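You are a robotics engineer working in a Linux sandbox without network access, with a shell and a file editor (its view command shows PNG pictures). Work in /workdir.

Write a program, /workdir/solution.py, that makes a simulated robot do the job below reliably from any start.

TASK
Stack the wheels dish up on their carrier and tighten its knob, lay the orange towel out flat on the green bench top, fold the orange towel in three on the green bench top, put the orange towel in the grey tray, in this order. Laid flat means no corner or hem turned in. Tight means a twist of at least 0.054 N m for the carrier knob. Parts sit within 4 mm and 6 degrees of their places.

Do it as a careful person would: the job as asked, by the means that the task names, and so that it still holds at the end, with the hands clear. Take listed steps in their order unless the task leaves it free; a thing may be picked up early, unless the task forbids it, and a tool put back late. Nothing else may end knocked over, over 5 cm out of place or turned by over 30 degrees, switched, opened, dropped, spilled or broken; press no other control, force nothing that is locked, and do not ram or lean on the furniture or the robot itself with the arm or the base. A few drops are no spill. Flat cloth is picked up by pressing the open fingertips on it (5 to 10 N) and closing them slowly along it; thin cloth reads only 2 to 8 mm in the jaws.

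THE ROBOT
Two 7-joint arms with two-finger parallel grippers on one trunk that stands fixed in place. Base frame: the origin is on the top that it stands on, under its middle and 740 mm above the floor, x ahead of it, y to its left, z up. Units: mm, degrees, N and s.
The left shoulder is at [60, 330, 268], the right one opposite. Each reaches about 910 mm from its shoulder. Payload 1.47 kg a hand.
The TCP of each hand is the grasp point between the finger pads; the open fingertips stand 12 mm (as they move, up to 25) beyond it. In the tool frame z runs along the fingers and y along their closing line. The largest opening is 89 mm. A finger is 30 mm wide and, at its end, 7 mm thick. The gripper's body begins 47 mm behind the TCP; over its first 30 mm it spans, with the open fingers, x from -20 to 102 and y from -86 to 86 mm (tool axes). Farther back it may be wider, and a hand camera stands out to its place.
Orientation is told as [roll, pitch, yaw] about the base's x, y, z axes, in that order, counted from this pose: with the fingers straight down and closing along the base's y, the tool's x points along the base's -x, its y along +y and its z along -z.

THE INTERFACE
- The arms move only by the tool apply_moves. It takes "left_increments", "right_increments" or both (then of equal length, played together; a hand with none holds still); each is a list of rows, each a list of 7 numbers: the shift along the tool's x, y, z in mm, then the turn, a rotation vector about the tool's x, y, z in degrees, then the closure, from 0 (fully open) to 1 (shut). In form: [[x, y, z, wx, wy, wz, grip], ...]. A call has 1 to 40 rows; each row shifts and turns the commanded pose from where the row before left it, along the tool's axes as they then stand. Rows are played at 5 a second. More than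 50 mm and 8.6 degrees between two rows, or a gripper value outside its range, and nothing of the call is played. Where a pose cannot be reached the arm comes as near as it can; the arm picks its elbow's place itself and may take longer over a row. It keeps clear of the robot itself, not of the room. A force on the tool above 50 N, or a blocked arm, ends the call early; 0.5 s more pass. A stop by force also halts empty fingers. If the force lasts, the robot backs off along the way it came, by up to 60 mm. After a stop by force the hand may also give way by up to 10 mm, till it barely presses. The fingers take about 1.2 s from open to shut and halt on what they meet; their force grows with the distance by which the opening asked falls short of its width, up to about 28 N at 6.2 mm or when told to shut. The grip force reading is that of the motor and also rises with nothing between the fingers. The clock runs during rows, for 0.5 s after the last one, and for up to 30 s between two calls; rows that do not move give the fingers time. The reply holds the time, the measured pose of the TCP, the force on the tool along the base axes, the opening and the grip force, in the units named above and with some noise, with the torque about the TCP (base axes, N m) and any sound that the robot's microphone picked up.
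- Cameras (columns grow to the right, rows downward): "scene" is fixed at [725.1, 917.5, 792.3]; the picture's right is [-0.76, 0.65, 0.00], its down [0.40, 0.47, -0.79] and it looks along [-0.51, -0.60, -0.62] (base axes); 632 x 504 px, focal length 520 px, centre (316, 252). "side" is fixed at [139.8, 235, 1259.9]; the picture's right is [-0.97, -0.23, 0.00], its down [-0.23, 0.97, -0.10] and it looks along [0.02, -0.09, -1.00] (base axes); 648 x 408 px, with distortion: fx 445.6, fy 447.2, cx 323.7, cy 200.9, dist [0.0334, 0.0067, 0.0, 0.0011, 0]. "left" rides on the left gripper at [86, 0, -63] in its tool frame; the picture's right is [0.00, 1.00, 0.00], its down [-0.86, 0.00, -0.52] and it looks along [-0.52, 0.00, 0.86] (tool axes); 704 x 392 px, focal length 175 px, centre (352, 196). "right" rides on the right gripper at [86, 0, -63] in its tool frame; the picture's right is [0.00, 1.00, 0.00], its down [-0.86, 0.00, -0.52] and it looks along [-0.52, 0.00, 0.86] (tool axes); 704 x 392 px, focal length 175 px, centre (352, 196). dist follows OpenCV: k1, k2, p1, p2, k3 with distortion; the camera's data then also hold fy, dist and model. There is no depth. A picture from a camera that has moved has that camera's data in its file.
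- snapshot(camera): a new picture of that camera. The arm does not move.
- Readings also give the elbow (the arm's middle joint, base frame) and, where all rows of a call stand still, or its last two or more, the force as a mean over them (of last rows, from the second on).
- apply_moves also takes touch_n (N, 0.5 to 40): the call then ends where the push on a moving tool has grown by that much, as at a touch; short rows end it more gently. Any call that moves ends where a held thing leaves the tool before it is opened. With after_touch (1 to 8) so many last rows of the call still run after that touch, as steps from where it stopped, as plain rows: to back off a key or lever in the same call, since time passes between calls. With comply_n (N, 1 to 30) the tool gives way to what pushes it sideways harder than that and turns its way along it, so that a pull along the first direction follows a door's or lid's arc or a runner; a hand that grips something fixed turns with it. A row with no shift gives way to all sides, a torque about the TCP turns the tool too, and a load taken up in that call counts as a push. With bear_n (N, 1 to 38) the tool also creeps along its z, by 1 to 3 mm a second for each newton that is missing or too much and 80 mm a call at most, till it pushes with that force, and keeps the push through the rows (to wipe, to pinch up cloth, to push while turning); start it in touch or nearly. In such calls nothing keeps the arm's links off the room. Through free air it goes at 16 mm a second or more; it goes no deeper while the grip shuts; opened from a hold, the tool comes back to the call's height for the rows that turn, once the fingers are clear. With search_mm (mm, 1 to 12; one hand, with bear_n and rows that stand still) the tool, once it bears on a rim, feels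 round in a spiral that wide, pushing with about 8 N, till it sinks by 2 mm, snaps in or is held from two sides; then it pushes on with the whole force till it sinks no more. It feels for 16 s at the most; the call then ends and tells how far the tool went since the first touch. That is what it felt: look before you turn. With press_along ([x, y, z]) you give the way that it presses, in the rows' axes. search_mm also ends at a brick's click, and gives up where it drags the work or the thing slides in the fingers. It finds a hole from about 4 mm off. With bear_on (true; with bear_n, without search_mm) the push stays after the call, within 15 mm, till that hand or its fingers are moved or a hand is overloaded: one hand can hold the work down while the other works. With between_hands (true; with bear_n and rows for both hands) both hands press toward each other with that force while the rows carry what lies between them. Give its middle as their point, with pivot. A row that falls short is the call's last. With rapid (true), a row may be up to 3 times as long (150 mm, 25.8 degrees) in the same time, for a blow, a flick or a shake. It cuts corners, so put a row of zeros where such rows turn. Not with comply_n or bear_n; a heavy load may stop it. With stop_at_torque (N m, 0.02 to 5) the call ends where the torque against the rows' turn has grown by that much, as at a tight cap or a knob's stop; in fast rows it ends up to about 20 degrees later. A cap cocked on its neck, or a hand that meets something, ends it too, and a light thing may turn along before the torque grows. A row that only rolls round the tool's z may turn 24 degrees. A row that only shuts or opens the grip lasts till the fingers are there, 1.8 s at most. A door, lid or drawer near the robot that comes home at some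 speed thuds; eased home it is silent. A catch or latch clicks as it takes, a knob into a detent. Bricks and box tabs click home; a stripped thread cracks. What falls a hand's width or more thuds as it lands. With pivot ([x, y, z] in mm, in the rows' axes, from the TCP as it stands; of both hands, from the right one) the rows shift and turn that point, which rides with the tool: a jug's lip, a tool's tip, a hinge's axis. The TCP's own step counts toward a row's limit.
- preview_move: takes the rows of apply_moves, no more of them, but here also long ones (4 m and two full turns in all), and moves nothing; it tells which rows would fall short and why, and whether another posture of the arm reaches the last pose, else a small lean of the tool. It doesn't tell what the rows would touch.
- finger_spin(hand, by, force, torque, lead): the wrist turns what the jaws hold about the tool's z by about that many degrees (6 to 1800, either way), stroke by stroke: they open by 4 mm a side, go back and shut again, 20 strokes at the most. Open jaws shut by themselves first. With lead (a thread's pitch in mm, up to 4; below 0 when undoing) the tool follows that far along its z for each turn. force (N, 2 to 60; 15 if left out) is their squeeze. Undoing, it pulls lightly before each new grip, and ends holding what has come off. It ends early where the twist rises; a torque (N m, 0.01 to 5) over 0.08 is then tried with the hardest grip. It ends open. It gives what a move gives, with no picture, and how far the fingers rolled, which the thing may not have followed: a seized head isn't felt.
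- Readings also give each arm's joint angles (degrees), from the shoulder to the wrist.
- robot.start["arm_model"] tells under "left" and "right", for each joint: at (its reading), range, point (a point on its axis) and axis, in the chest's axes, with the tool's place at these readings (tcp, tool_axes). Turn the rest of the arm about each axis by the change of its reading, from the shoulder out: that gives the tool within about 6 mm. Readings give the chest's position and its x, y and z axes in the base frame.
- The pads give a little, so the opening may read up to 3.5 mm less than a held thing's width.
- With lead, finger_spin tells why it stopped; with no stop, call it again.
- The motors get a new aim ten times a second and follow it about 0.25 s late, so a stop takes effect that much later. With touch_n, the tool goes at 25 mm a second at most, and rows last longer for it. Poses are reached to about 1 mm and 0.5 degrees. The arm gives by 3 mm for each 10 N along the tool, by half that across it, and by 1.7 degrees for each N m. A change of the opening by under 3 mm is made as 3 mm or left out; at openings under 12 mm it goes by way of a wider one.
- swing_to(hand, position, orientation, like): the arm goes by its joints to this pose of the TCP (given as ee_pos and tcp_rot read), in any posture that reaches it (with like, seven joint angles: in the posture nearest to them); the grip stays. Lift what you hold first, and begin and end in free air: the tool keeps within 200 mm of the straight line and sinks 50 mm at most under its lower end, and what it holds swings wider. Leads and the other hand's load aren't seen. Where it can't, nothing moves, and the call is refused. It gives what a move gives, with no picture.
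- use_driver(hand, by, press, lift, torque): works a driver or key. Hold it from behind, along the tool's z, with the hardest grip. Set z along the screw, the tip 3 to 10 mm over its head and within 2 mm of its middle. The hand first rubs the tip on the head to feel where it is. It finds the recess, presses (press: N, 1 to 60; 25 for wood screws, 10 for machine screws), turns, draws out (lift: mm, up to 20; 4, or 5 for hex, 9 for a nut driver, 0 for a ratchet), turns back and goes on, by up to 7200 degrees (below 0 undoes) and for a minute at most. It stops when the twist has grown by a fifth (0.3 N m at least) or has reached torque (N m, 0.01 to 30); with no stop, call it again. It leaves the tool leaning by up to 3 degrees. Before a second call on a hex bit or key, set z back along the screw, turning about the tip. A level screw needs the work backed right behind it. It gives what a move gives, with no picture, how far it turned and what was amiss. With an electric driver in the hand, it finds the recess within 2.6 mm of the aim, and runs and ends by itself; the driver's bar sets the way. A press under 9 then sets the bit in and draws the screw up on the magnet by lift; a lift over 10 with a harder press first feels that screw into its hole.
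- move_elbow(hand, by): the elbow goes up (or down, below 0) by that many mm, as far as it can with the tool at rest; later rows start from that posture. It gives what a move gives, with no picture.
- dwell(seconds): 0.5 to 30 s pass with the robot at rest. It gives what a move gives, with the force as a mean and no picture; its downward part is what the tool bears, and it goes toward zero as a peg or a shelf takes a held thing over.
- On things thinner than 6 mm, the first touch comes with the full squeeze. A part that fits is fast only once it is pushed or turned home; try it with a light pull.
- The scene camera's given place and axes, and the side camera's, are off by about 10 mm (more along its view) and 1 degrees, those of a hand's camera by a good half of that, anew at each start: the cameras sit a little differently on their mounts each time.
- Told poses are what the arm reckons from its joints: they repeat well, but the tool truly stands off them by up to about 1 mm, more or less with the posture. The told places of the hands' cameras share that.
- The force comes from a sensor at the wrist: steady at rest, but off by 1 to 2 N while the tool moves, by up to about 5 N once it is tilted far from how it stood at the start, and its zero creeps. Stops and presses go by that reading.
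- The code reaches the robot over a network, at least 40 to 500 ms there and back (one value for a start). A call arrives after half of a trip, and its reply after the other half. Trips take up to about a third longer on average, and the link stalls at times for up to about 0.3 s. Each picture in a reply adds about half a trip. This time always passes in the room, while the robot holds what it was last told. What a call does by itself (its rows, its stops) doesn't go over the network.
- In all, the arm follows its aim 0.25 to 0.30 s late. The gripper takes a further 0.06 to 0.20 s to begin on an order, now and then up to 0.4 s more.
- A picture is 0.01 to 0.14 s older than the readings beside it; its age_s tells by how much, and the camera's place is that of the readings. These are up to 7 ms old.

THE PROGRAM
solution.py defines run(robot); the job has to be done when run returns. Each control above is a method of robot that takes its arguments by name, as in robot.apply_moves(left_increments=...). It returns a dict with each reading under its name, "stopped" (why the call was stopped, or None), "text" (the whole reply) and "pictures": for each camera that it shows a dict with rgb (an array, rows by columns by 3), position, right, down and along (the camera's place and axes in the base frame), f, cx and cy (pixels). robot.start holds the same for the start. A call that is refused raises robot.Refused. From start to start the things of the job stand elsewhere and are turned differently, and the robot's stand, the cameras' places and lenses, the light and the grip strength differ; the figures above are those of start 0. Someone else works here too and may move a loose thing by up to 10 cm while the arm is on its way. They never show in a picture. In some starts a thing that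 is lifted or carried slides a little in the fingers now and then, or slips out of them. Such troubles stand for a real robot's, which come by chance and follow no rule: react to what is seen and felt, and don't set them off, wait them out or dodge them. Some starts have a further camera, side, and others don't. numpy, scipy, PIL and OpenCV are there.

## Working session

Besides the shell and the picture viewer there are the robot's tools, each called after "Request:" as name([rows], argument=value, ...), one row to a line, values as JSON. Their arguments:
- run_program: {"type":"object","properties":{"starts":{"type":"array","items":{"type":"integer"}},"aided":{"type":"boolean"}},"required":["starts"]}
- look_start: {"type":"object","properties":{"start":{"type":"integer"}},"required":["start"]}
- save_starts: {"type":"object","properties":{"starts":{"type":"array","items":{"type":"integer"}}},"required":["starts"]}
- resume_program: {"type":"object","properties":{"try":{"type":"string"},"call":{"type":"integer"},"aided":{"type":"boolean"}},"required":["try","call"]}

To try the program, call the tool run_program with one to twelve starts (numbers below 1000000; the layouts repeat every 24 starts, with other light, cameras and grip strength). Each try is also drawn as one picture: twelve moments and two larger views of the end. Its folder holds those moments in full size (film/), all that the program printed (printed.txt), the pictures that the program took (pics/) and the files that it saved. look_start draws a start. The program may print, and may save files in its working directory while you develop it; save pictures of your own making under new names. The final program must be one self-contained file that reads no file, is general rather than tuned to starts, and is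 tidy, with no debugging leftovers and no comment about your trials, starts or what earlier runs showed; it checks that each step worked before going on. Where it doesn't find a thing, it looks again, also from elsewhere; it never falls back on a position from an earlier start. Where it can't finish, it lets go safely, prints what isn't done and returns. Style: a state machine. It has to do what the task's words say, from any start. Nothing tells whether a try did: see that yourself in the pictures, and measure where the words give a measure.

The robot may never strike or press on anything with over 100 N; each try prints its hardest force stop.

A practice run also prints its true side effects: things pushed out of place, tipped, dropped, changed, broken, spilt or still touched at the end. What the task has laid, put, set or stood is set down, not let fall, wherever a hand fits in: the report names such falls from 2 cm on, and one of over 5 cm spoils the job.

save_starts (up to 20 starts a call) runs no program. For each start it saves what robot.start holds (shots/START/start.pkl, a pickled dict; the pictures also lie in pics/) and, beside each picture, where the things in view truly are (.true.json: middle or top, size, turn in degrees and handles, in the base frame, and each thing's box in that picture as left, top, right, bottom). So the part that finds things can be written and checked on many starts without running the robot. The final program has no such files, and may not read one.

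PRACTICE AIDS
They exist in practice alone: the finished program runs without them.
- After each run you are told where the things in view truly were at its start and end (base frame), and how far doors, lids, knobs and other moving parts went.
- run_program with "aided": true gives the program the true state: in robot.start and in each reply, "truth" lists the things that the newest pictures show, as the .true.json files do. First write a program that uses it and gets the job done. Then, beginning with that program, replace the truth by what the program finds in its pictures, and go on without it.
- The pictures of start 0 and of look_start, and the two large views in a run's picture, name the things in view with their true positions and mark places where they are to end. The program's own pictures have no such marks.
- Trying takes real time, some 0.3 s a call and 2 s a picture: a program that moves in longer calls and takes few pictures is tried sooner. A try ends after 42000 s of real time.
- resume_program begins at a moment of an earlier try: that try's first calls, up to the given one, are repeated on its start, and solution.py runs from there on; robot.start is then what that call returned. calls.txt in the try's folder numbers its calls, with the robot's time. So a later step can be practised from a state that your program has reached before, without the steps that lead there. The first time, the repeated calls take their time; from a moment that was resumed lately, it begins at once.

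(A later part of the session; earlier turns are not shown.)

```bash
cd /workdir; cat src/e_cloth.py
```

```text
# ---------------------------------------------------------------------------- handling cloth

TIP = (0.0, 0.0, tip_length(0.0))
PINCH_OPENING, PINCH_FORCE = 34.0, 6.5
GIVE = 0.3  # of the arm, in mm for each N
FIRM_PINCH = 1.8  # in the jaws; with less, they have only the tip of a bend, which slips out
SCOOP_TRIAL = (25.0, 65.0)  # how far a scooped end is drawn back and up, to see that it all comes along

# Where a hand pinches the cloth, and the bearing of the hem there, from the right hand to the left.
Hold = namedtuple("Hold", "point hem")

# A station is [x, y, z, bearing, span]: the middle between the fingertips that hold a hem, the
# bearing from the right hand to the left, and their distance, which is 0 for a single hand.


def pinch_options(hand, hold, floor, blocks, onward):
    """The best poses, with their scores, in which the fingers stand on the cloth and close across its hem.

    The hand is to have room there, above there, and after each of the `onward` shifts.
    """
    side, twist, tilt = (grid.ravel() for grid in np.meshgrid(
        (0.0, 180.0), np.arange(-60.0, 61.0, 15.0), np.arange(-30.0, 31.0, 7.5)))
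    ahead = azimuth(hand, hold.point)
    heading = ahead + wrap(hold.hem + 90.0 - 90.0 * SIDE[hand] + side + twist - ahead)
    edge = TIP + np.outer(np.sign(tilt), (9.0, 0.0, 0.0))
    poses = pose_holding(at_height(hold.point, floor), edge, heading, compass(heading) * tilt[:, None])
    rooms = Body(hand, np.stack([poses, raised(poses, 60.0), *(shifted(poses, by) for by in onward)]), PINCH_OPENING).room(blocks)
    scores = (np.minimum(rooms[:2].min(0) - 15.0, 0.0) + 10.0 * np.minimum(rooms[:2].min(0) - 3.0, 0.0)
              + 0.5 * np.minimum(rooms.min(0), 0.0) - 0.2 * np.abs(twist) - 0.4 * np.abs(tilt) - side / 45.0)
    best = np.argsort(-scores)[:30]
    return poses[best], scores[best]


def pinch_doubt(cell, point):
    """What speaks against a pinch here: the bench's edge, a rigid thing between the jaws, earlier misses."""
    straddled = PINCH_OPENING / 2 + 8.0 - min((block.gap(point) for block in cell.blocks()), default=math.inf)
    return 2.0 * max(18.0 - cell.bench.margin(point), 0.0) + 300.0 * (straddled > 0.0) + 15.0 * cell.misses_at(point) ** 2


def plan_clasp(cell, holds, onward=()):
    """The best clasp for these holds; its score is 0 at best."""
    options = {hand: pinch_options(hand, hold, cell.floor(hold.point), cell.blocks(), onward) for hand, hold in holds.items()}
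    doubt = sum(pinch_doubt(cell, hold.point) for hold in holds.values())
    if len(holds) == 1:
        (hand, (poses, scores)), = options.items()
        return Clasp(cell, holds, {hand: poses[0]}, scores[0] - doubt)
    (left, left_scores), (right, right_scores) = options["left"], options["right"]
    gaps = Body("left", left[:, None], PINCH_OPENING).gap_to(Body("right", right[None], PINCH_OPENING))
    scores = left_scores[:, None] + right_scores + 2.0 * np.minimum(gaps + 8.0, 0.0)
    row, column = np.unravel_index(scores.argmax(), scores.shape)
    return Clasp(cell, holds, {"left": left[row], "right": right[column]}, scores.max() - doubt)


def cheapest_chain(costs, options, start):
    """The index of one option for each step, so that their costs and the changes between them are least."""
    changes = 0.004 * length(options[:, None] - options) ** 2
    total, came_from = costs[0] + 0.004 * length(options - start) ** 2, []
    for cost in costs[1:]:
        sums = total[:, None] + changes
        came_from.append(sums.argmin(0))
        total = sums.min(0) + cost
    chain = [total.argmin()]
    for links in reversed(came_from):
        chain.append(links[chain[-1]])
    return chain[::-1]


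def closely_spaced(stations, step=45.0):
    """The stations after the first, with more between those that lie far apart."""
    stations = np.asarray(stations, float)
    counts = np.ceil(np.abs(np.diff(stations, axis=0) * [1, 1, 1, 3, 0.5]).max(1) / step + 1e-6).astype(int)
    return np.concatenate([resampled(stations[index:index + 2], count + 1)[1:] for index, count in enumerate(counts)])


class Clasp:
    """One hand or both holding a hem."""

    WRISTS = np.array([(twist, x, y) for twist in range(-75, 76, 25) for x in range(-48, 49, 12)
                       for y in range(-48, 49, 12) if math.hypot(x, y) < 55], float)
    UNTWISTED = WRISTS[WRISTS[:, 0] == 0.0]
    LEAST_SPAN = WRIST_SPAN[0]

    def __init__(self, cell, holds, poses, score=0.0):
        self.cell, self.arms, self.holds, self.poses, self.score = cell, cell.arms, holds, dict(poses), score
        self.wrists = self.WRISTS  # the twists and leans to choose from while carrying
        tips = np.array([point_on(poses[hand], TIP) for hand in HANDS if hand in poses])
        line = tips[0, :2] - tips[-1, :2]
        hem = bearing(line) if len(holds) == 2 else next(iter(holds.values())).hem
        self.station = np.array([*tips.mean(0), hem, length(line)])
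        self.to_hem = {hand: poses[hand][3] - hem - wrap(hold.hem - hem) for hand, hold in holds.items()}

    def plan(self, stations):
        """(score, path of each hand) through the stations, with the wrists turned aside no more than needed."""
        stations = closely_spaced([self.station, *stations])
        steps, twists, leans = np.arange(len(stations)), self.wrists[:, 0], self.wrists[:, 1:]
        unease = 0.05 * np.abs(twists) + (0.06 + 0.3 * (stations[:, 2:3] < 40.0)) * length(leans)
        poses, bodies, rooms, paths, scores = {}, {}, {}, {}, {}
        for hand in self.holds:
            tips = stations[:, :3] + np.pad(SIDE[hand] * stations[:, 4:] / 2 * compass(stations[:, 3]), ((0, 0), (0, 1)))
            poses[hand] = pose_holding(tips[:, None], TIP, stations[:, 3:4] + self.to_hem[hand] + twists, leans)
            bodies[hand] = Body(hand, poses[hand], PINCH_OPENING)
            rooms[hand] = np.minimum(bodies[hand].room(self.cell.blocks()), bodies[hand].span - self.LEAST_SPAN)
        for hand in (2 * list(self.holds))[:2 * len(self.holds) - 1]:
            room, start = rooms[hand], self.poses[hand][3:] - (self.station[3] + self.to_hem[hand], 0.0, 0.0)
            if OTHER[hand] in paths:
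                other = Body(OTHER[hand], paths[OTHER[hand]][:, None], PINCH_OPENING)
                room = np.minimum(room, bodies[hand].gap_to(other) + 10.0)
            chain = cheapest_chain(unease + np.maximum(12.0 - room, 0.0), self.wrists, start)
            paths[hand] = poses[hand][steps, chain]
            scores[hand] = min(room[steps, chain].min() - 8.0, 0.0) - unease[steps, chain].mean()
        return sum(scores.values()), paths

    def carry(self, stations, step=28.0):
        score, paths = self.plan(stations)
        print("DEV carry", round(score, 1), np.round(stations[-1]))
        if score < -70.0:
            raise Setback("there is no clear way for the towel")
        if len(paths) == 1:
            self.cell.make_way(*next(iter(paths.items())))
        stopped = self.arms.follow(paths, step=step)
        if stopped or any(length(self.arms.pose(hand) - path[-1]) > 22.0 for hand, path in paths.items()):
            raise Setback(stopped or "an arm fell short with the towel")
        self.station, self.poses = np.array(stations[-1], float), {hand: path[-1] for hand, path in paths.items()}

    def shift(self, *shifts, **how):
        """Move the hands alike, by each of the shifts from where they are."""
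        return self.arms.follow({hand: [shifted(self.arms.aim[hand], by) for by in shifts] for hand in self.holds}, **how)

    def is_holding(self):
        return all(self.arms.holds(hand) for hand in self.holds)

    def press(self, outline, opening, force):
        """Set the fingertips on the cloth; tell whether it still lay there."""
        cell, arms, misses = self.cell, self.arms, self.cell.missed_pinches
        cell.missed_pinches = misses + [hold.point for hold in self.holds.values()]  # until the hands have got there
        cell.go({hand: raised(pose, 60.0) for hand, pose in self.poses.items()}, opening=opening)
        hand = next(iter(self.holds))
        if not outline.is_still_in(cell.look(hand), self.holds[hand].point):
            return False
        arms.aim.update({hand: arms.pose(hand) for hand in self.holds})
        stopped = arms.follow({hand: [raised(pose, 24.0), pose] for hand, pose in self.poses.items()}, step=(18.0, 4.0))
        if stopped:
            raise Setback(stopped)
        self.bear_down(force)
        cell.missed_pinches = misses
        print("DEV pinch", [pose.round() for pose in self.poses.values()])
        return True

    def bear_down(self, force):
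        arms = self.arms
        for _ in range(5):
            lack = {hand: force - arms.force(hand)[2] for hand in self.holds}
            if max(map(abs, lack.values())) < 2.0:
                break
            arms.follow({hand: [raised(arms.aim[hand], -GIVE * lack[hand])] for hand in self.holds})

    def take(self, outline):
        """Press the open fingertips on the cloth and close them; tell whether every hand has it firmly."""
        if not self.press(outline, PINCH_OPENING, PINCH_FORCE):
            return False
        self.shift(*[(0.0, 0.0)] * 5, opening=[*np.linspace(PINCH_OPENING, 14.0, 4)[1:], 0.0, 0.0])
        print("DEV widths", [self.arms.width(hand) for hand in self.holds])
        misses = [hold.point for hand, hold in self.holds.items() if self.arms.width(hand) < FIRM_PINCH]
        if misses:
            self.cell.missed_pinches += misses
            self.let_go()
        return not misses

    def slide_range(self, way, most):
        """How far, up to `most`, the hands have room to slide this way."""
        runs = np.arange(0.0, most + 1.0, 5.0)
        shifts = np.pad(np.outer(runs, compass(way)), ((0, 0), (0, 4)))
        room = np.min([Body(hand, pose + shifts, 16.0).room(self.cell.blocks()) for hand, pose in self.poses.items()], axis=0)
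        return runs[np.logical_and.accumulate(room >= min(room[0], 3.0))].max()

    def slide(self, by):
        """Slide the fingertips along the bench, parting a little, and lift them off."""
        apart = 4.0 * compass(self.station[3])
        goals = {hand: [shifted(self.arms.aim[hand], by + SIDE[hand] * apart)] for hand in self.holds}
        self.arms.follow(goals, step=5.0, touch_n=20.0)
        self.shift((0.0, 0.0), (0.0, 0.0, 70.0), step=20.0)

    def brush(self, by):
        """Skim the fingertips over the cloth, which turns a raised flap over, and press its crease flat."""
        clear = 1.5 + GIVE * max(self.arms.force(hand)[2] for hand in self.holds)
        self.shift((0.0, 0.0, clear), (*by, clear), (*by, 0.0), step=4.0)
        self.bear_down(6.0)
        self.arms.rest(2.0)
        self.shift((0.0, 0.0, 35.0), (0.0, 0.0, 70.0), opening=[0.0, PINCH_OPENING], step=20.0)

    def stretch(self):
        """Part the hands until the hem between them is just taut."""
        arms, outward = self.arms, compass(self.station[3]) / 2
        arms.follow({hand: [shifted(arms.aim[hand], SIDE[hand] * outward * (TOWEL_LENGTH - self.station[4]))] for hand in HANDS},
                    step=3.0, touch_n=2.0)
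        self.poses = dict(arms.aim)
        self.station[4] = length(point_on(self.poses["left"], TIP) - point_on(self.poses["right"], TIP)) - 4.0

    def let_go(self):
        self.shift((0.0, 0.0), (0.0, 0.0), (0.0, 0.0, 70.0), opening=PINCH_OPENING, step=25.0)

    def remaining(self):
        """The clasp of those hands that still hold the cloth, as they stand now."""
        arms = self.arms
        poses = {hand: arms.aim[hand] for hand in self.holds if arms.holds(hand)}
        return Clasp(self.cell, {hand: Hold(pose[:2], pose[3] - self.to_hem[hand]) for hand, pose in poses.items()}, poses)


class Scoop(Clasp):
    """One hand taking all layers at the end of a folded strip: the inner finger pins them down, and the
    outer one sweeps in along the bench from beyond their edge."""

    WRISTS = Clasp.UNTWISTED
    LEAST_SPAN = WRIST_SPAN[0] + 65.0  # sweeping the end out again may bring the wrist that much nearer
    ALL_LAYERS = (5.2, 8.7)  # in the jaws; with more, a loop props them and the lower layers fall out
    SETTLING = (0.55, 1.0)  # by which the jaws close further once the layers hang; beyond that, one has slipped out

    def __init__(self, cell, hand, edge, end, side, twist, opening):
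        """`end` is the bearing from the strip to its `edge`; `side` tells which finger is the inner one."""
        self.hand, self.edge, self.side, self.opening, outward = hand, edge, side, opening, compass(end + twist)
        self.skew = 0.42 * twist - 3.0  # the strip lands askew: by its weave, and as a twisted scoop ends off its middle
        self.step_down = 2.8 if cell.floor(edge) else 4.0  # to the outer fingertip, which must not drag the tray
        beyond = edge + (4.0 + 15.0 * abs(compass(twist)[1])) * compass(end)
        pin = at_height(beyond - opening * outward, cell.floor(edge) + 3.0)
        self.gathered = (edge - pin[:2]) @ compass(end)
        heading = azimuth(hand, pin) + wrap(end + twist - 90.0 * side - azimuth(hand, pin))
        pose = pose_holding(pin, self.inner_tip(opening), heading, self.dip(opening) * outward)
        room = Body(hand, np.stack([pose, raised(pose, 60.0)]), opening).room(cell.blocks()).min()
        score = min(room - 15.0, 0.0) + 10.0 * min(room - 3.0, cell.bench.margin(beyond) - 18.0, 0.0)
        super().__init__(cell, {hand: Hold(edge, end)}, {hand: pose}, score - 15.0 * cell.misses_at(edge) ** 2)
        self.station[:3] = pin

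    def inner_tip(self, opening):
        return 0.0, self.side * opening / 2, tip_length(opening)

    def dip(self, opening):
        """The lean that keeps the outer fingertip on the bench while the inner one stands on the layers."""
        return min(math.degrees(self.step_down / (opening + 7.0)), 8.0)

    def sweep(self, openings, lean=(0.0, 0.0)):
        """Move the jaws through these openings with the inner fingertip at rest."""
        aim = self.arms.aim[self.hand]
        pin, outward = point_on(aim, self.inner_tip(max(self.arms.opening[self.hand], 7.0))), compass(aim[3] + 90.0 * self.side)
        poses = [pose_holding(pin, self.inner_tip(width), aim[3], lean + self.dip(width) * outward) for width in np.maximum(openings, 7.0)]
        self.arms.move(self.hand, *poses, opening=openings)

    def is_holding(self):
        return self.arms.holds(self.hand) and self.ALL_LAYERS[0] < self.arms.width(self.hand) < self.ALL_LAYERS[1]

    def take(self, outline):
        """Scoop the end up and lift it a little; put it back unless all its layers come along."""
        if not self.press(outline, self.opening, 7.0):
            return False
        self.sweep([*np.arange(self.opening - 4.0, 13.0, -4.0), 0.0, 0.0])
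        shut = self.poses[self.hand] = self.arms.aim[self.hand]
        width = self.arms.width(self.hand)
        print("DEV scoop", self.arms.width(self.hand))
        if self.is_holding() and width > self.ALL_LAYERS[0] + self.SETTLING[0]:
            self.shift((*(-SCOOP_TRIAL[0] * compass(self.station[3])), SCOOP_TRIAL[1]), step=16.0)
            print("DEV scoop", self.arms.width(self.hand))
            if self.is_holding() and width - self.arms.width(self.hand) < self.SETTLING[1] and not self.left_a_layer():
                return True
        self.arms.move(self.hand, raised(shut, 2.0), step=16.0)
        self.let_go(self.opening + 8.0)
        return False

    def go_on_from_here(self):
        pose = self.poses[self.hand] = self.arms.aim[self.hand]
        self.station = np.array([*point_on(pose, TIP), pose[3] - self.to_hem[self.hand], 0.0])

    def left_a_layer(self):
        """Whether cloth still lies on the bench where the lifted end was."""
        view = self.cell.look(self.hand)
        places = self.edge + turned(level_grid((-14.0, -40.0), (-5.0, 41.0), 4.0, 0.0).reshape(-1, 3)[:, :2], self.station[3])
        points = np.column_stack([places, np.full(len(places), self.cell.floor(self.edge))])
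        print("DEV left", view.sample(view.towel_mask(), points, 0.0).mean().round(2), self.cell.robot.n)
        return view.sample(view.towel_mask(), points, 0.0).mean() > 0.8

    def let_go(self, opening=54.0, lean=(0.0, 0.0)):
        """Sweep the gathered end out flat again and lift the fingers off."""
        self.sweep([*np.arange(16.0, opening, 8.0), opening], lean)
        self.shift((0.0, 0.0, 70.0), step=25.0)


def lay_stations(centre, way, hem, span, hang, gathered=27.0, drag=24.0):
    """Stations that lay a hanging cloth down round the centre, the hands going the given way.

    So much of its length is `gathered` in the jaws, and by `drag` it is drawn along once it lies.
    """
    profile = np.array([(0.0, 1.08, drag + 36.0), (0.0, 1.01, drag + 30.0), (0.21, 0.9, drag), (0.36, 0.8, drag), (0.6, 0.6, drag),
                        (0.78, 0.42, drag), (0.93, 0.18, drag), (1.0, 0.06, 24.0), (1.0, 0.012, 0.0)])
    laid, hanging, still_to_drag = profile.T
    places = centre + np.outer(laid * (hang - gathered) - still_to_drag - hang / 2, compass(way))
    return np.column_stack([places, hanging * (hang - gathered), np.broadcast_to((hem, span), places.shape)])


def approach(clasp, start, goal, hang):
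    """Stations that bring a hanging cloth from one station to above another, clear of tray and carrier.
    A single hand goes round its shoulder, at a distance that keeps the elbow off the wall."""
    stations = resampled([start, goal], 9)
    if len(clasp.holds) == 1:
        hand, = clasp.holds
        angle, reach = resampled([(azimuth(hand, end), length(end[:2] - SHOULDER[hand][:2])) for end in (start, goal)], 9).T
        stations[1:-1, :2] = (SHOULDER[hand][:2] + compass(angle) * np.maximum(reach, 330.0)[:, None])[1:-1]
    near = [Block(station[:2], 0.0, 0.0, (station[4] / 2 + 45.0, 45.0), station[3]).gap(clasp.cell.carrier) < WHEEL_RADIUS
            for station in stations]
    stations[1:-1, 2] = hang + np.where(np.convolve(near, np.ones(5), "same")[1:-1] > 0, STACK_TOP, TRAY_HEIGHT)
    climb = stations[1, 2] - start[2]
    return [raised(start, climb / 2)] * int(climb > 20.0) + list(stations[1:-1:2])


def lay_sites(cell, hang, span):
    """(score, site): the best free place to lay the towel in each of three ranges of directions,
    clear of things and with its corners in easy reach."""
    pitch, sites = 5.0, []
    grid = level_grid((-50.0, -560.0), (600.0, 620.0), pitch, 0.0)[..., :2]
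    clearance, around = cell.clearance(grid).astype(np.float32), level_grid((-210, -210), (211, 211), pitch, 0.0)
    for angle in np.arange(-80.0, 81.0, 5.0):
        shape = Block((0.0, 0.0), 0.0, 0.0, (hang / 2, span / 2), angle).gap(around) < pitch / 2
        free = cv2.erode(clearance, shape.astype(np.uint8), borderValue=-100.0)
        score = (0.6 * np.minimum(free, 50.0) + 2.5 * np.minimum(free, 18.0) - 0.1 * abs(angle)
                 - 0.01 * length(grid - cell.towel) - 0.003 * np.maximum(np.abs(grid[..., 1]) - 270.0, 0.0) ** 2)
        for hand, corner in zip(2 * HANDS, oblong_corners(Oblong(0.0, angle, hang, span), 15.0)):
            own, other, trunk, carrier = (length(grid + corner - place[:2]) for place in (
                SHOULDER[hand], SHOULDER[OTHER[hand]], np.zeros(2), cell.carrier))
            strains = (260.0 - own, own - 620.0, 240.0 - other, 170.0 - trunk, 150.0 - carrier)
            score -= 0.003 * sum(np.maximum(strain, 0.0) ** 2 for strain in strains)
        sites.append((score.max(), Oblong(grid.reshape(-1, 2)[score.argmax()], angle, hang, span)))
    return [max(sites[first:first + 11], key=lambda site: site[0]) for first in (0, 11, 22)]
```

```bash
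cd /workdir; cat src/a_core.py
```

```text
"""Stack the wheels on their carrier and tighten its knob, then lay the towel out flat, fold it
in three and put it in the tray.

Units are mm, degrees and N, in the base frame. A pose is [x, y, z, heading, lean_x, lean_y]: the
TCP, the compass direction of the hand's camera side, and how far the wrist leans along x and y.
"""
import math
from collections import Counter, namedtuple
from enum import Enum, auto
from itertools import product

import cv2
import numpy as np
from scipy.optimize import least_squares
from scipy.spatial.transform import Rotation

# The robot.
HANDS = ("left", "right")
OTHER = {"left": "right", "right": "left"}
SIDE = {"left": 1.0, "right": -1.0}
SHOULDER = {"left": np.array([60.0, 330.0, 268.0]), "right": np.array([60.0, -330.0, 268.0])}
UPPER_ARM, FOREARM, WRIST_OFFSET, HAND_LENGTH = 297.7, 351.2, 76.0, 247.0
SHOULDER_HOUSING = 88.0  # how far its middle stands out to the inner side of the arm
WRIST_SPAN = (142.0, 638.0)  # least and greatest distance from the shoulder to the wrist
ROLL_LIMIT = 165.0
ELBOW_SWING_LIMIT = 120.0  # sideways from its highest place
WOUND_UP = 80.0  # twist of the upper arm beyond which raising the elbow no longer undoes it
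ELBOW_BACK_LIMIT = -100.0  # there is a wall behind the robot
OPEN = 88.9
CAMERA = (92.0, 0.0, -72.0)  # middle of a hand camera's housing, in the tool frame

# The things.
WHEEL_COUNT, WHEEL_RADIUS, WHEEL_HEIGHT = 4, 28.0, 26.0
HUB_RADIUS, HUB_HEIGHT = 22.5, 25.5
KNOB_RADIUS, KNOB_HEIGHT, KNOB_NECK, THREAD_PITCH = 14.5, 18.0, 5.0, 1.25
FOOT_RADIUS, FOOT_HEIGHT, ROD_TOP = 45.0, 14.0, 127.0
STACK_TOP = FOOT_HEIGHT + WHEEL_COUNT * WHEEL_HEIGHT
TOWEL_LENGTH, TOWEL_WIDTH = 356.0, 254.0
TRAY_LENGTH, TRAY_WIDTH, TRAY_HEIGHT, TRAY_FLOOR = 330.0, 200.0, 25.0, 4.0


class Setback(Exception):
    """A step went wrong in a way that is worth another attempt."""


class NoWay(Setback):
    """No clear way was found for an arm, and nothing has moved."""


# ---------------------------------------------------------------------------------- geometry

def wrap(angle, period=360.0):
    return (angle + period / 2) % period - period / 2


def length(vector):
    return np.linalg.norm(vector, axis=-1)


def unit(vector):
    return vector / np.maximum(length(vector), 1e-9)[..., None]


def compass(angle):
    return np.stack([np.cos(np.radians(angle)), np.sin(np.radians(angle))], axis=-1)


def bearing(vector):
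    return np.degrees(np.arctan2(vector[..., 1], vector[..., 0]))


def turned(points, angle):
    return np.asarray(points) @ np.array([compass(angle), compass(angle + 90)])


def azimuth(hand, point):
    return bearing(point[..., :2] - SHOULDER[hand][:2])


def at_height(point, z):
    return np.array([point[0], point[1], z], float)


def shifted(pose, shift):
    """The pose moved by an (x, y) or (x, y, z) shift."""
    moved = np.array(pose, float)
    moved[..., :len(shift)] += shift
    return moved


def raised(pose, by):
    return shifted(pose, (0.0, 0.0, by))


def backed_off(pose, by):
    """The pose(s) drawn back along the fingers."""
    return np.concatenate([point_on(pose, (0.0, 0.0, -by)), pose[..., 3:]], axis=-1)


def axes_of(pose):
    """The tool's axes, as columns, for one pose or an array of them."""
    flat = np.reshape(pose, (-1, 6))
    cos, sin = compass(flat[:, 3]).T
    zero = np.zeros(len(flat))
    upright = np.stack([cos, sin, zero, sin, -cos, zero, zero, zero, zero - 1], -1).reshape(-1, 3, 3)
    lean = Rotation.from_rotvec(np.stack([-flat[:, 5], flat[:, 4], zero], -1), degrees=True)
    return (lean.as_matrix() @ upright).reshape(np.shape(pose)[:-1] + (3, 3))


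def pose_of(position, axes):
    up = -axes[:, 2]
    lean = unit(up[:2]) * math.degrees(math.atan2(length(up[:2]), up[2]))
    side = Rotation.from_rotvec([lean[1], -lean[0], 0.0], degrees=True).apply(axes[:, 0])
    return np.array([*position, bearing(side), *lean])


def pose_holding(point, offset, heading, lean=(0.0, 0.0)):
    """The pose(s) at which the tool-frame point `offset` lies at `point`."""
    shape = np.broadcast_shapes(np.shape(point)[:-1], np.shape(heading), np.shape(lean)[:-1])
    pose = np.zeros(shape + (6,))
    pose[..., 3], pose[..., 4:] = heading, lean
    pose[..., :3] = point - point_on(pose, offset)
    return pose


def point_on(pose, offset):
    """Where the tool-frame point `offset` lies at this pose."""
    return pose[..., :3] + (axes_of(pose) @ np.asarray(offset, float)[..., None])[..., 0]


def offset_of(pose, point):
    return axes_of(pose).T @ (point - pose[:3])


def tip_length(opening):
    """How far the fingertips stand beyond the TCP; they swing out on 55 mm links."""
    return math.sqrt(55.0 ** 2 - (opening / 2 - 9.0) ** 2) - 30.0


def resampled(path, count):
    """`count` evenly numbered points along a sequence of poses or points."""
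    path = np.asarray(path, float)
    where = np.linspace(0, len(path) - 1, count)
    return np.stack([np.interp(where, np.arange(len(path)), column) for column in path.T], -1)


# --------------------------------------------------------------------------- room for the arms

class Block(namedtuple("Block", "centre radius top half angle", defaults=((0.0, 0.0), 0.0))):
    """An upright obstacle: a rectangle with the given half sides, grown by a radius."""

    def gap(self, points):
        """Distance in plan from the points to the outline, negative inside."""
        along = compass(self.angle)
        x, y = points[..., 0] - self.centre[0], points[..., 1] - self.centre[1]
        u = np.abs(x * along[0] + y * along[1]) - self.half[0]
        v = np.abs(y * along[0] - x * along[1]) - self.half[1]
        return corner_distance(u, v) - self.radius

    def distance(self, points):
        return corner_distance(self.gap(points), points[..., 2] - self.top)


def corner_distance(u, v):
    return np.hypot(np.maximum(u, 0), np.maximum(v, 0)) + np.minimum(np.maximum(u, v), 0)


TRUNK = [Block((0.0, 0.0), 26.0, 1500.0), Block((0.0, 0.0), 48.0, 100.0),
         Block((-12.0, 0.0), 4.0, 130.0, (78.0, 26.0))]
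PEDESTALS = [Block(SHOULDER[hand][:2], radius, top) for hand in HANDS
             for radius, top in ((50.0, 320.0), (64.0, 12.0))]


def hand_balls(opening, load):
    """Balls [x, y, z, radius] in the tool frame that cover the hand, its camera and a round load."""
    y, z = opening / 2, tip_length(opening)
    balls = [(*CAMERA, 28), (58, 0, -103, 18), (-48, 0, -105, 30),
             (0, 0, -145, 48), (0, 0, -200, 48), (0, 0, -250, 50)] + ([(0, 0, 19, load)] if load else [])
    for s in (-1, 1):
        balls += [(8, s * (y + 4), z - 7, 7), (-8, s * (y + 4), z - 7, 7), (0, s * (y + 7), z - 30, 15),
                  (0, s * (y + 20), z - 58, 22), (0, s * 25, -85, 38)]
    return np.array(balls, float)


def posture(hand, pose, axes):
    """Wrist and elbow of the elbow-up posture, and the mm that it has to spare of reach and from the wall."""
    shoulder, tool_z = SHOULDER[hand], axes[..., 2]
    heel = pose[..., :3] - HAND_LENGTH * tool_z
    outward = unit((heel - shoulder) * [1, 1, 0])
    wrist = heel - WRIST_OFFSET * unit(outward - (outward * tool_z).sum(-1, keepdims=True) * tool_z)
    span, ahead = length(wrist - shoulder), ((wrist - shoulder) * outward).sum(-1)
    bend = np.arccos(np.clip((UPPER_ARM ** 2 + span ** 2 - FOREARM ** 2) / (2 * UPPER_ARM * span), -1, 1))
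    rise = (np.arctan2(wrist[..., 2] - shoulder[2], ahead) + bend)[..., None]
    elbow = shoulder + UPPER_ARM * (np.cos(rise) * outward + np.sin(rise) * [0, 0, 1])
    from_wall = wall_gap(elbow, SIDE[hand] * outward[..., 1])
    return wrist, elbow, np.minimum.reduce([span - WRIST_SPAN[0], WRIST_SPAN[1] - span, ahead - 110.0, from_wall - 5.0])


def wall_gap(elbow, facing):
    """Room between the wall and the elbow. The forearm's housing stands far out on one side of it, and the
    upper arm's less far on the other; `facing` is the cosine between the forearm's side and the wall's."""
    return elbow[..., 0] - np.maximum(30.0 * np.abs(facing), 85.0 * facing - 20.0) - ELBOW_BACK_LIMIT


class Body:
    """One arm as a set of balls, at a pose or an array of poses."""

    def __init__(self, hand, pose, opening, load=0.0, first_joint=None):
        self.hand, self.pose = hand, pose
        axes, balls = axes_of(pose), hand_balls(opening, load)
        wrist, elbow, self.spare = posture(hand, pose, axes)
        self.span = length(wrist - SHOULDER[hand])
        outer_side = SIDE[hand] * unit(np.cross([0, 0, 1], wrist - SHOULDER[hand]))
        housing = -outer_side if first_joint is None else np.append(compass(-SIDE[hand] * (first_joint + 90.0)), 0.0)
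        links = [wrist + 60.0 * outer_side, SHOULDER[hand] + SHOULDER_HOUSING * housing]
        links += [wrist + t * (elbow - wrist) for t in (0.0, 0.25, 0.5, 0.75, 1.0)]
        links += [elbow + t * (SHOULDER[hand] - elbow) for t in (0.3, 0.6, 1.0)]
        self.in_hand = len(balls)
        self.centres = np.concatenate([pose[..., None, :3] + balls[:, :3] @ np.swapaxes(axes, -1, -2),
                                       np.stack(links, -2)], -2)
        self.radii = np.concatenate([balls[:, 3], [55, 78, 58, 58, 58, 62, 68, 62, 62, 75]])

    def roll(self):
        """How far the last joint may be turned; a sideways lean turns it, the more so with an inward one."""
        ahead, lean = azimuth(self.hand, self.centres[..., 5, :]), self.pose[..., 4:]
        outward, sideways = (lean * compass(ahead)).sum(-1), (lean * compass(ahead + 90.0)).sum(-1)
        upright = self.pose[..., 3] - ahead
        return np.maximum(np.abs(upright), np.abs(upright - sideways * np.clip(1.0 - 0.05 * outward, 0.7, 2.5)))

    def room(self, blocks):
        """The least margin at each pose: of reach, of wrist roll and to the obstacles."""
        count = self.in_hand
        hand, radii = self.centres[..., :count, :], self.radii[:count]
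        margins = [self.spare, ROLL_LIMIT - self.roll(),
                   hand[..., 0, 2] - radii[0], (hand[..., 0] - radii).min(-1) - ELBOW_BACK_LIMIT + 50.0,
                   (length(hand - SHOULDER[self.hand]) - radii).min(-1) - 90.0]
        other_arm = Block(SHOULDER[OTHER[self.hand]][:2], 76.0, 600.0)
        margins += [(block.distance(self.centres) - self.radii).min(-1) for block in TRUNK]
        margins += [(block.distance(hand) - radii).min(-1) for block in [other_arm, *PEDESTALS, *blocks]]
        return np.minimum.reduce(margins)

    def gap_to(self, other):
        apart = length(self.centres[..., :, None, :] - other.centres[..., None, :, :])
        return (apart - self.radii[:, None] - other.radii).min((-1, -2))


def arc(hand, start, goal, bulge, delay):
    """Poses from start to goal that go round the shoulder rather than past it. A `delay` over 1 puts off the roll."""
    def polar(pose):
        angle = azimuth(hand, pose)
        return [angle, length(pose[:2] - SHOULDER[hand][:2]), pose[2], pose[3] - angle,
                pose[4:] @ compass(angle), pose[4:] @ compass(angle + 90)]

    count = 2 + int(max(length(goal[:3] - start[:3]) / 55.0, length(goal[3:] - start[3:]) / 20.0, bulge / 20.0))
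    angle, reach, z, roll, out, across = resampled([polar(start), polar(goal)], count).T
    part = np.linspace(0.0, 1.0, count)
    reach = reach + bulge * np.sin(math.pi * part)
    roll = roll[0] + (roll[-1] - roll[0]) * part / (part + delay * (1.0 - part))
    lean = compass(angle) * out[:, None] + compass(angle + 90) * across[:, None]
    return np.column_stack([SHOULDER[hand][:2] + compass(angle) * reach[:, None], z, angle + roll, lean])


def within_reach(hand, point, nearest, farthest):
    """The point, moved along the line from the shoulder until it lies at a fitting distance."""
    away = point[:2] - SHOULDER[hand][:2]
    return SHOULDER[hand][:2] + unit(away) * np.clip(length(away), nearest, farthest)


def routes(hand, start, goal):
    """Ways from start to goal, the shortest first."""
    for level in (0.0, 125.0, 205.0, 280.0):
        if 0.0 < level <= min(start[2], goal[2]):
            continue
        for nearest in (300.0, 0.0)[level == 0.0:]:
            first, last = (np.array([*within_reach(hand, pose, nearest, math.inf), level, *pose[3:]])
                           if pose[2] < level else pose for pose in (start, goal))
            climb = resampled([start, first], 1 + math.ceil(length(first - start) / 55.0))
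            sink = resampled([last, goal], 1 + math.ceil(length(last - goal) / 55.0))
            for delay, bulge in product((1.0, 5.0, 0.2), (0.0, 80.0, 160.0, -80.0)):
                yield np.concatenate([climb[:-1], arc(hand, first, last, bulge, delay), sink[1:]])


# ------------------------------------------------------------------------------------ motion

class Linkage:
    """Foresees how an arm's joints follow the tool, each step with the least change of angles."""

    def __init__(self, hand, model, chest):
        self.hand, self.rest, self.axes = hand, np.array(model["at"]), unit(np.array(model["axis"]))
        self.points = np.array(model["point"]) + chest
        self.tcp, self.tool_axes = np.array(model["tcp"]) + chest, np.array(model["tool_axes"]).T

    def frames(self, angles):
        """A point on each joint's axis, these axes, the TCP and the tool's axes."""
        turn, shift, points, axes = np.eye(3), np.zeros(3), [], []
        joints = Rotation.from_rotvec(self.axes * (angles - self.rest)[:, None], degrees=True).as_matrix()
        for point, axis, joint in zip(self.points, self.axes, joints):
            points.append(turn @ point + shift)
            axes.append(turn @ axis)
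            turn, shift = turn @ joint, shift + turn @ (point - joint @ point)
        return np.array(points), np.array(axes), turn @ self.tcp + shift, turn @ self.tool_axes

    def clear_steps(self, angles, poses):
        """How many steps the arm can take along the poses: with its elbow at ease, and with it off the wall."""
        angles, gaps, asides, twists = np.array(angles, float), [], [], []
        for pose, goal in zip(poses, axes_of(poses)):
            for part in (0.34, 0.5, 1.0):
                points, axes, tcp, tool_axes = self.frames(angles)
                lack = np.concatenate([pose[:3] - tcp, Rotation.from_matrix(goal @ tool_axes.T).as_rotvec()])
                rates = np.vstack([np.cross(axes, tcp - points).T, axes.T])
                angles += part * np.degrees(np.linalg.pinv(rates) @ lack).clip(-30.0, 30.0)
            points, axes = self.frames(angles)[:2]
            elbow, wrist = points[[3, 5], :2] - SHOULDER[self.hand][:2]
            gaps.append(wall_gap(points[3], -SIDE[self.hand] * axes[3, 0]))
            asides.append(abs(elbow @ turned(unit(wrist), 90.0)))
            twists.append(abs(angles[2]))
        gaps, asides, twists = np.array([gaps, asides, twists])
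        cramped = (gaps < min(0.0, gaps[0] - 5.0)) | (asides > max(ELBOW_SWING_LIMIT, asides[0] + 40.0))
        if twists[0] < WOUND_UP < twists.max():
            cramped[1:] |= twists[1:] > 0.6 * WOUND_UP
        at_wall = gaps < np.minimum(np.where(np.arange(len(gaps)) > 1, -10.0, -28.0), gaps[0] - 2.0)
        return [np.append(barred, True).argmax() - 1 for barred in (cramped, at_wall)]


class Arms:
    """Moves the two arms by poses in the base frame and keeps their latest readings."""

    def __init__(self, robot):
        self.robot, self.reading = robot, robot.start
        self.linkage = {hand: Linkage(hand, robot.start["arm_model"][hand], robot.start["chest position"])
                        for hand in HANDS}
        self.aim = {hand: self.pose(hand) for hand in HANDS}
        self.opening = {hand: self.width(hand) for hand in HANDS}
        self.was_hindered = False  # on the last way through free air; the next one is then felt out slowly

    def pose(self, hand):
        turn = Rotation.from_euler("xyz", self.reading[hand + "_tcp_rot"], degrees=True)
        pose = pose_of(self.reading[hand + "_ee_pos"], turn.as_matrix() * [-1, 1, -1])
        by_joint = azimuth(hand, pose) + SIDE[hand] * self.joints(hand)[6]
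        pose[3] = by_joint + wrap(pose[3] - by_joint)
        return pose

    def joints(self, hand):
        return self.reading[hand + "_joint angles"]

    def width(self, hand):
        return float(np.clip(self.reading[hand + "_gripper_width"], 0.0, OPEN))

    def force(self, hand):
        return np.array(self.reading.get(hand + "_mean force", self.reading[hand + "_contact_force"]))

    def holds(self, hand):
        return self.opening[hand] == 0.0 and self.width(hand) > 1.15

    def body(self, hand):
        return Body(hand, self.aim[hand], self.width(hand), first_joint=self.joints(hand)[0])

    def note(self, reply, hands=()):
        """Take in a reply. A hand that was stopped or fell short goes on from where it is."""
        self.reading = reply
        for hand in hands:
            pose = self.pose(hand)
            if reply["stopped"] or length(pose - self.aim[hand]) > 8.0:
                self.aim[hand] = pose
        return reply["stopped"]

    def take_over(self, reply, hand):
        """Go on from wherever a built-in skill has left the hand."""
        self.reading = reply
        self.aim[hand] = self.pose(hand)

    def rest(self, seconds):
        self.note(self.robot.dwell(seconds=seconds))

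    def follow(self, paths, opening=None, step=40.0, turn=8.0, **options):
        """Lead each hand through its poses, in step with the other. Returns why it stopped, or None.

        `opening` and `step` (mm a row) are one value, or one for each pose.
        """
        count = len(next(iter(paths.values())))
        steps = np.broadcast_to(step, count)
        tracks = {hand: [np.append(self.aim[hand], self.opening[hand])] for hand in paths}
        for index in range(count):
            goals = {hand: np.append(path[index], self.opening[hand] if opening is None
                                     else np.broadcast_to(opening, count)[index]) for hand, path in paths.items()}
            changes = [goals[hand] - tracks[hand][-1] for hand in paths]
            rows = max(max(length(c[:3]) / steps[index], length(c[3:6]) / turn) for c in changes)
            for hand, track in tracks.items():
                track.extend(resampled([track[-1], goals[hand]], max(1, math.ceil(rows - 1e-6)) + 1)[1:])
        return self.play({hand: np.array(track) for hand, track in tracks.items()}, options)

    def play(self, tracks, options):
        """Send the tracks in calls of up to 40 rows, raising an elbow where it would stray too far."""
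        first, last, lifted = 0, len(next(iter(tracks.values()))) - 1, set()
        while first < last:
            clear = {hand: self.linkage[hand].clear_steps(self.joints(hand), track[first:first + 41, :6])
                     for hand, track in tracks.items()}
            cramped = min(clear, key=clear.get)
            end = first + clear[cramped][0]
            if (cramped, first) in lifted:
                end = max(end, first + min(4, *(steps[1] for steps in clear.values())))
                if end == first:
                    return "there is no room for the elbow"
            if end > first:
                rows = {hand + "_increments": self.rows(track[first:end + 1]) for hand, track in tracks.items()}
                reply = self.robot.apply_moves(**rows, **options)
                for hand, track in tracks.items():
                    self.aim[hand], self.opening[hand] = track[end, :6].copy(), track[end, 6]
                if self.note(reply, tracks):
                    return reply["stopped"]
                if any(length(self.aim[hand][:3] - track[end, :3]) > 35.0 for hand, track in tracks.items()):
                    return "an arm fell short"
            if end < min(first + 40, last):
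                lifted.add((cramped, end))
                self.note(self.robot.move_elbow(hand=cramped, by=250))
            first = end
        return None

    @staticmethod
    def rows(track):
        axes = axes_of(track[:, :6])
        into_tool = np.swapaxes(axes[:-1], 1, 2)
        shifts = (into_tool @ np.diff(track[:, :3], axis=0)[..., None])[..., 0]
        turns = Rotation.from_matrix(into_tool @ axes[1:]).as_rotvec(degrees=True)
        closures = np.clip(1.0 - track[1:, 6] / OPEN, 0.0, 1.0)
        return np.column_stack([shifts, turns, closures]).round(4).tolist()

    def move(self, hand, *poses, **how):
        return self.follow({hand: poses}, **how)

    def grip(self, hand, opening):
        return self.move(hand, self.aim[hand], opening=opening)

    def swing(self, hand, pose, first_joint):
        """Go to an upright pose by the joints, with the first one at about this angle."""
        orientation = Rotation.from_matrix(axes_of(pose) * [-1, 1, -1]).as_euler("xyz", degrees=True)
        like = np.array([first_joint, 0.0, -SIDE[hand] * azimuth(hand, pose) - first_joint, 117.0, 0.0, 63.0, 0.0])
        reply = self.robot.swing_to(hand=hand, position=pose[:3].tolist(), orientation=orientation.tolist(), like=like.tolist())
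        self.take_over(reply, hand)

    def settle(self, hand, pose):
        """Go to a nearby pose in free air and work off what the arm lacks of it."""
        self.move(hand, pose, step=15.0)
        lack = pose - self.pose(hand)
        if length(lack[:2]) > 1.5 or length(lack[4:]) > 1.0:
            self.move(hand, self.aim[hand] + 0.7 * lack)

    def route(self, hand, goal, blocks, opening, load, other, apart):
        """The first way with room to spare that stays `apart` from the other arm, else the roomiest: (margin, poses)."""
        best = (-math.inf, None)
        for path in routes(hand, self.aim[hand], goal):
            body = Body(hand, resampled(path, 3 * len(path) - 2), opening, load)
            room = body.room(blocks)
            margin = min(room.min() - min(room[0] - 2.0, room[-1] - 2.0, 12.0), body.gap_to(other).min() - apart)
            if margin > best[0]:
                best = (margin, path)
            if margin >= 0.0:
                break
        return best

    def stages(self, goals, blocks, opening, load):
        """The paths to the goals: both hands at once where they keep apart, else one after the other."""
        wide = {hand: max(self.width(hand), opening or 0.0) for hand in HANDS}
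        now = {hand: self.body(hand) for hand in HANDS}
        then = {hand: Body(hand, goals[hand], wide[hand]) if hand in goals else now[hand] for hand in HANDS}
        apart = min(now["left"].gap_to(now["right"]), then["left"].gap_to(then["right"]), 45.0) - 4.0

        def way(hand, bodies):
            return self.route(hand, goals[hand], blocks, wide[hand], load, bodies[OTHER[hand]], apart)

        late = {hand: way(hand, then) for hand in goals}
        count = max(len(path) for _, path in late.values())
        stages = [{hand: resampled(path, count) for hand, (_, path) in late.items()}]
        margin = min(margin for margin, _ in late.values())
        if len(goals) == 2:
            gaps = Body("left", stages[0]["left"], wide["left"]).gap_to(Body("right", stages[0]["right"], wide["right"]))
            if gaps.min() < apart or margin < 0.0:
                early = {hand: way(hand, now) for hand in HANDS}
                lead = max(HANDS, key=lambda hand: min(early[hand][0], late[OTHER[hand]][0]))
                margin = min(early[lead][0], late[OTHER[lead]][0])
                stages = [{lead: early[lead][1]}, {OTHER[lead]: late[OTHER[lead]][1]}]
        if margin < -12.0:
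            raise NoWay("there is no clear way for the arm")
        return stages

    def travel(self, goals, blocks, opening=None, load=0.0):
        """Bring one hand or both through free air to their goals."""
        pace = dict(step=28.0, turn=8.4) if load else dict(rapid=True, step=70.0, turn=23.0)
        pace = dict(step=12.0, turn=4.0, touch_n=12.0) if self.was_hindered else pace
        for stage in self.stages(goals, blocks, opening, load) if goals else []:
            self.was_hindered = True
            stopped = self.follow({hand: [*path[1:], path[-1]] for hand, path in stage.items()}, opening, **pace)
            if stopped:
                raise Setback(stopped)
            for hand in stage:
                if length(self.pose(hand) - goals[hand]) > 8.0:
                    self.move(hand, goals[hand], step=15.0, turn=4.0, touch_n=12.0)
                if length(self.pose(hand) - goals[hand]) > 8.0:
                    raise Setback(f"the {hand} arm fell short of its goal")
            self.was_hindered = False
```

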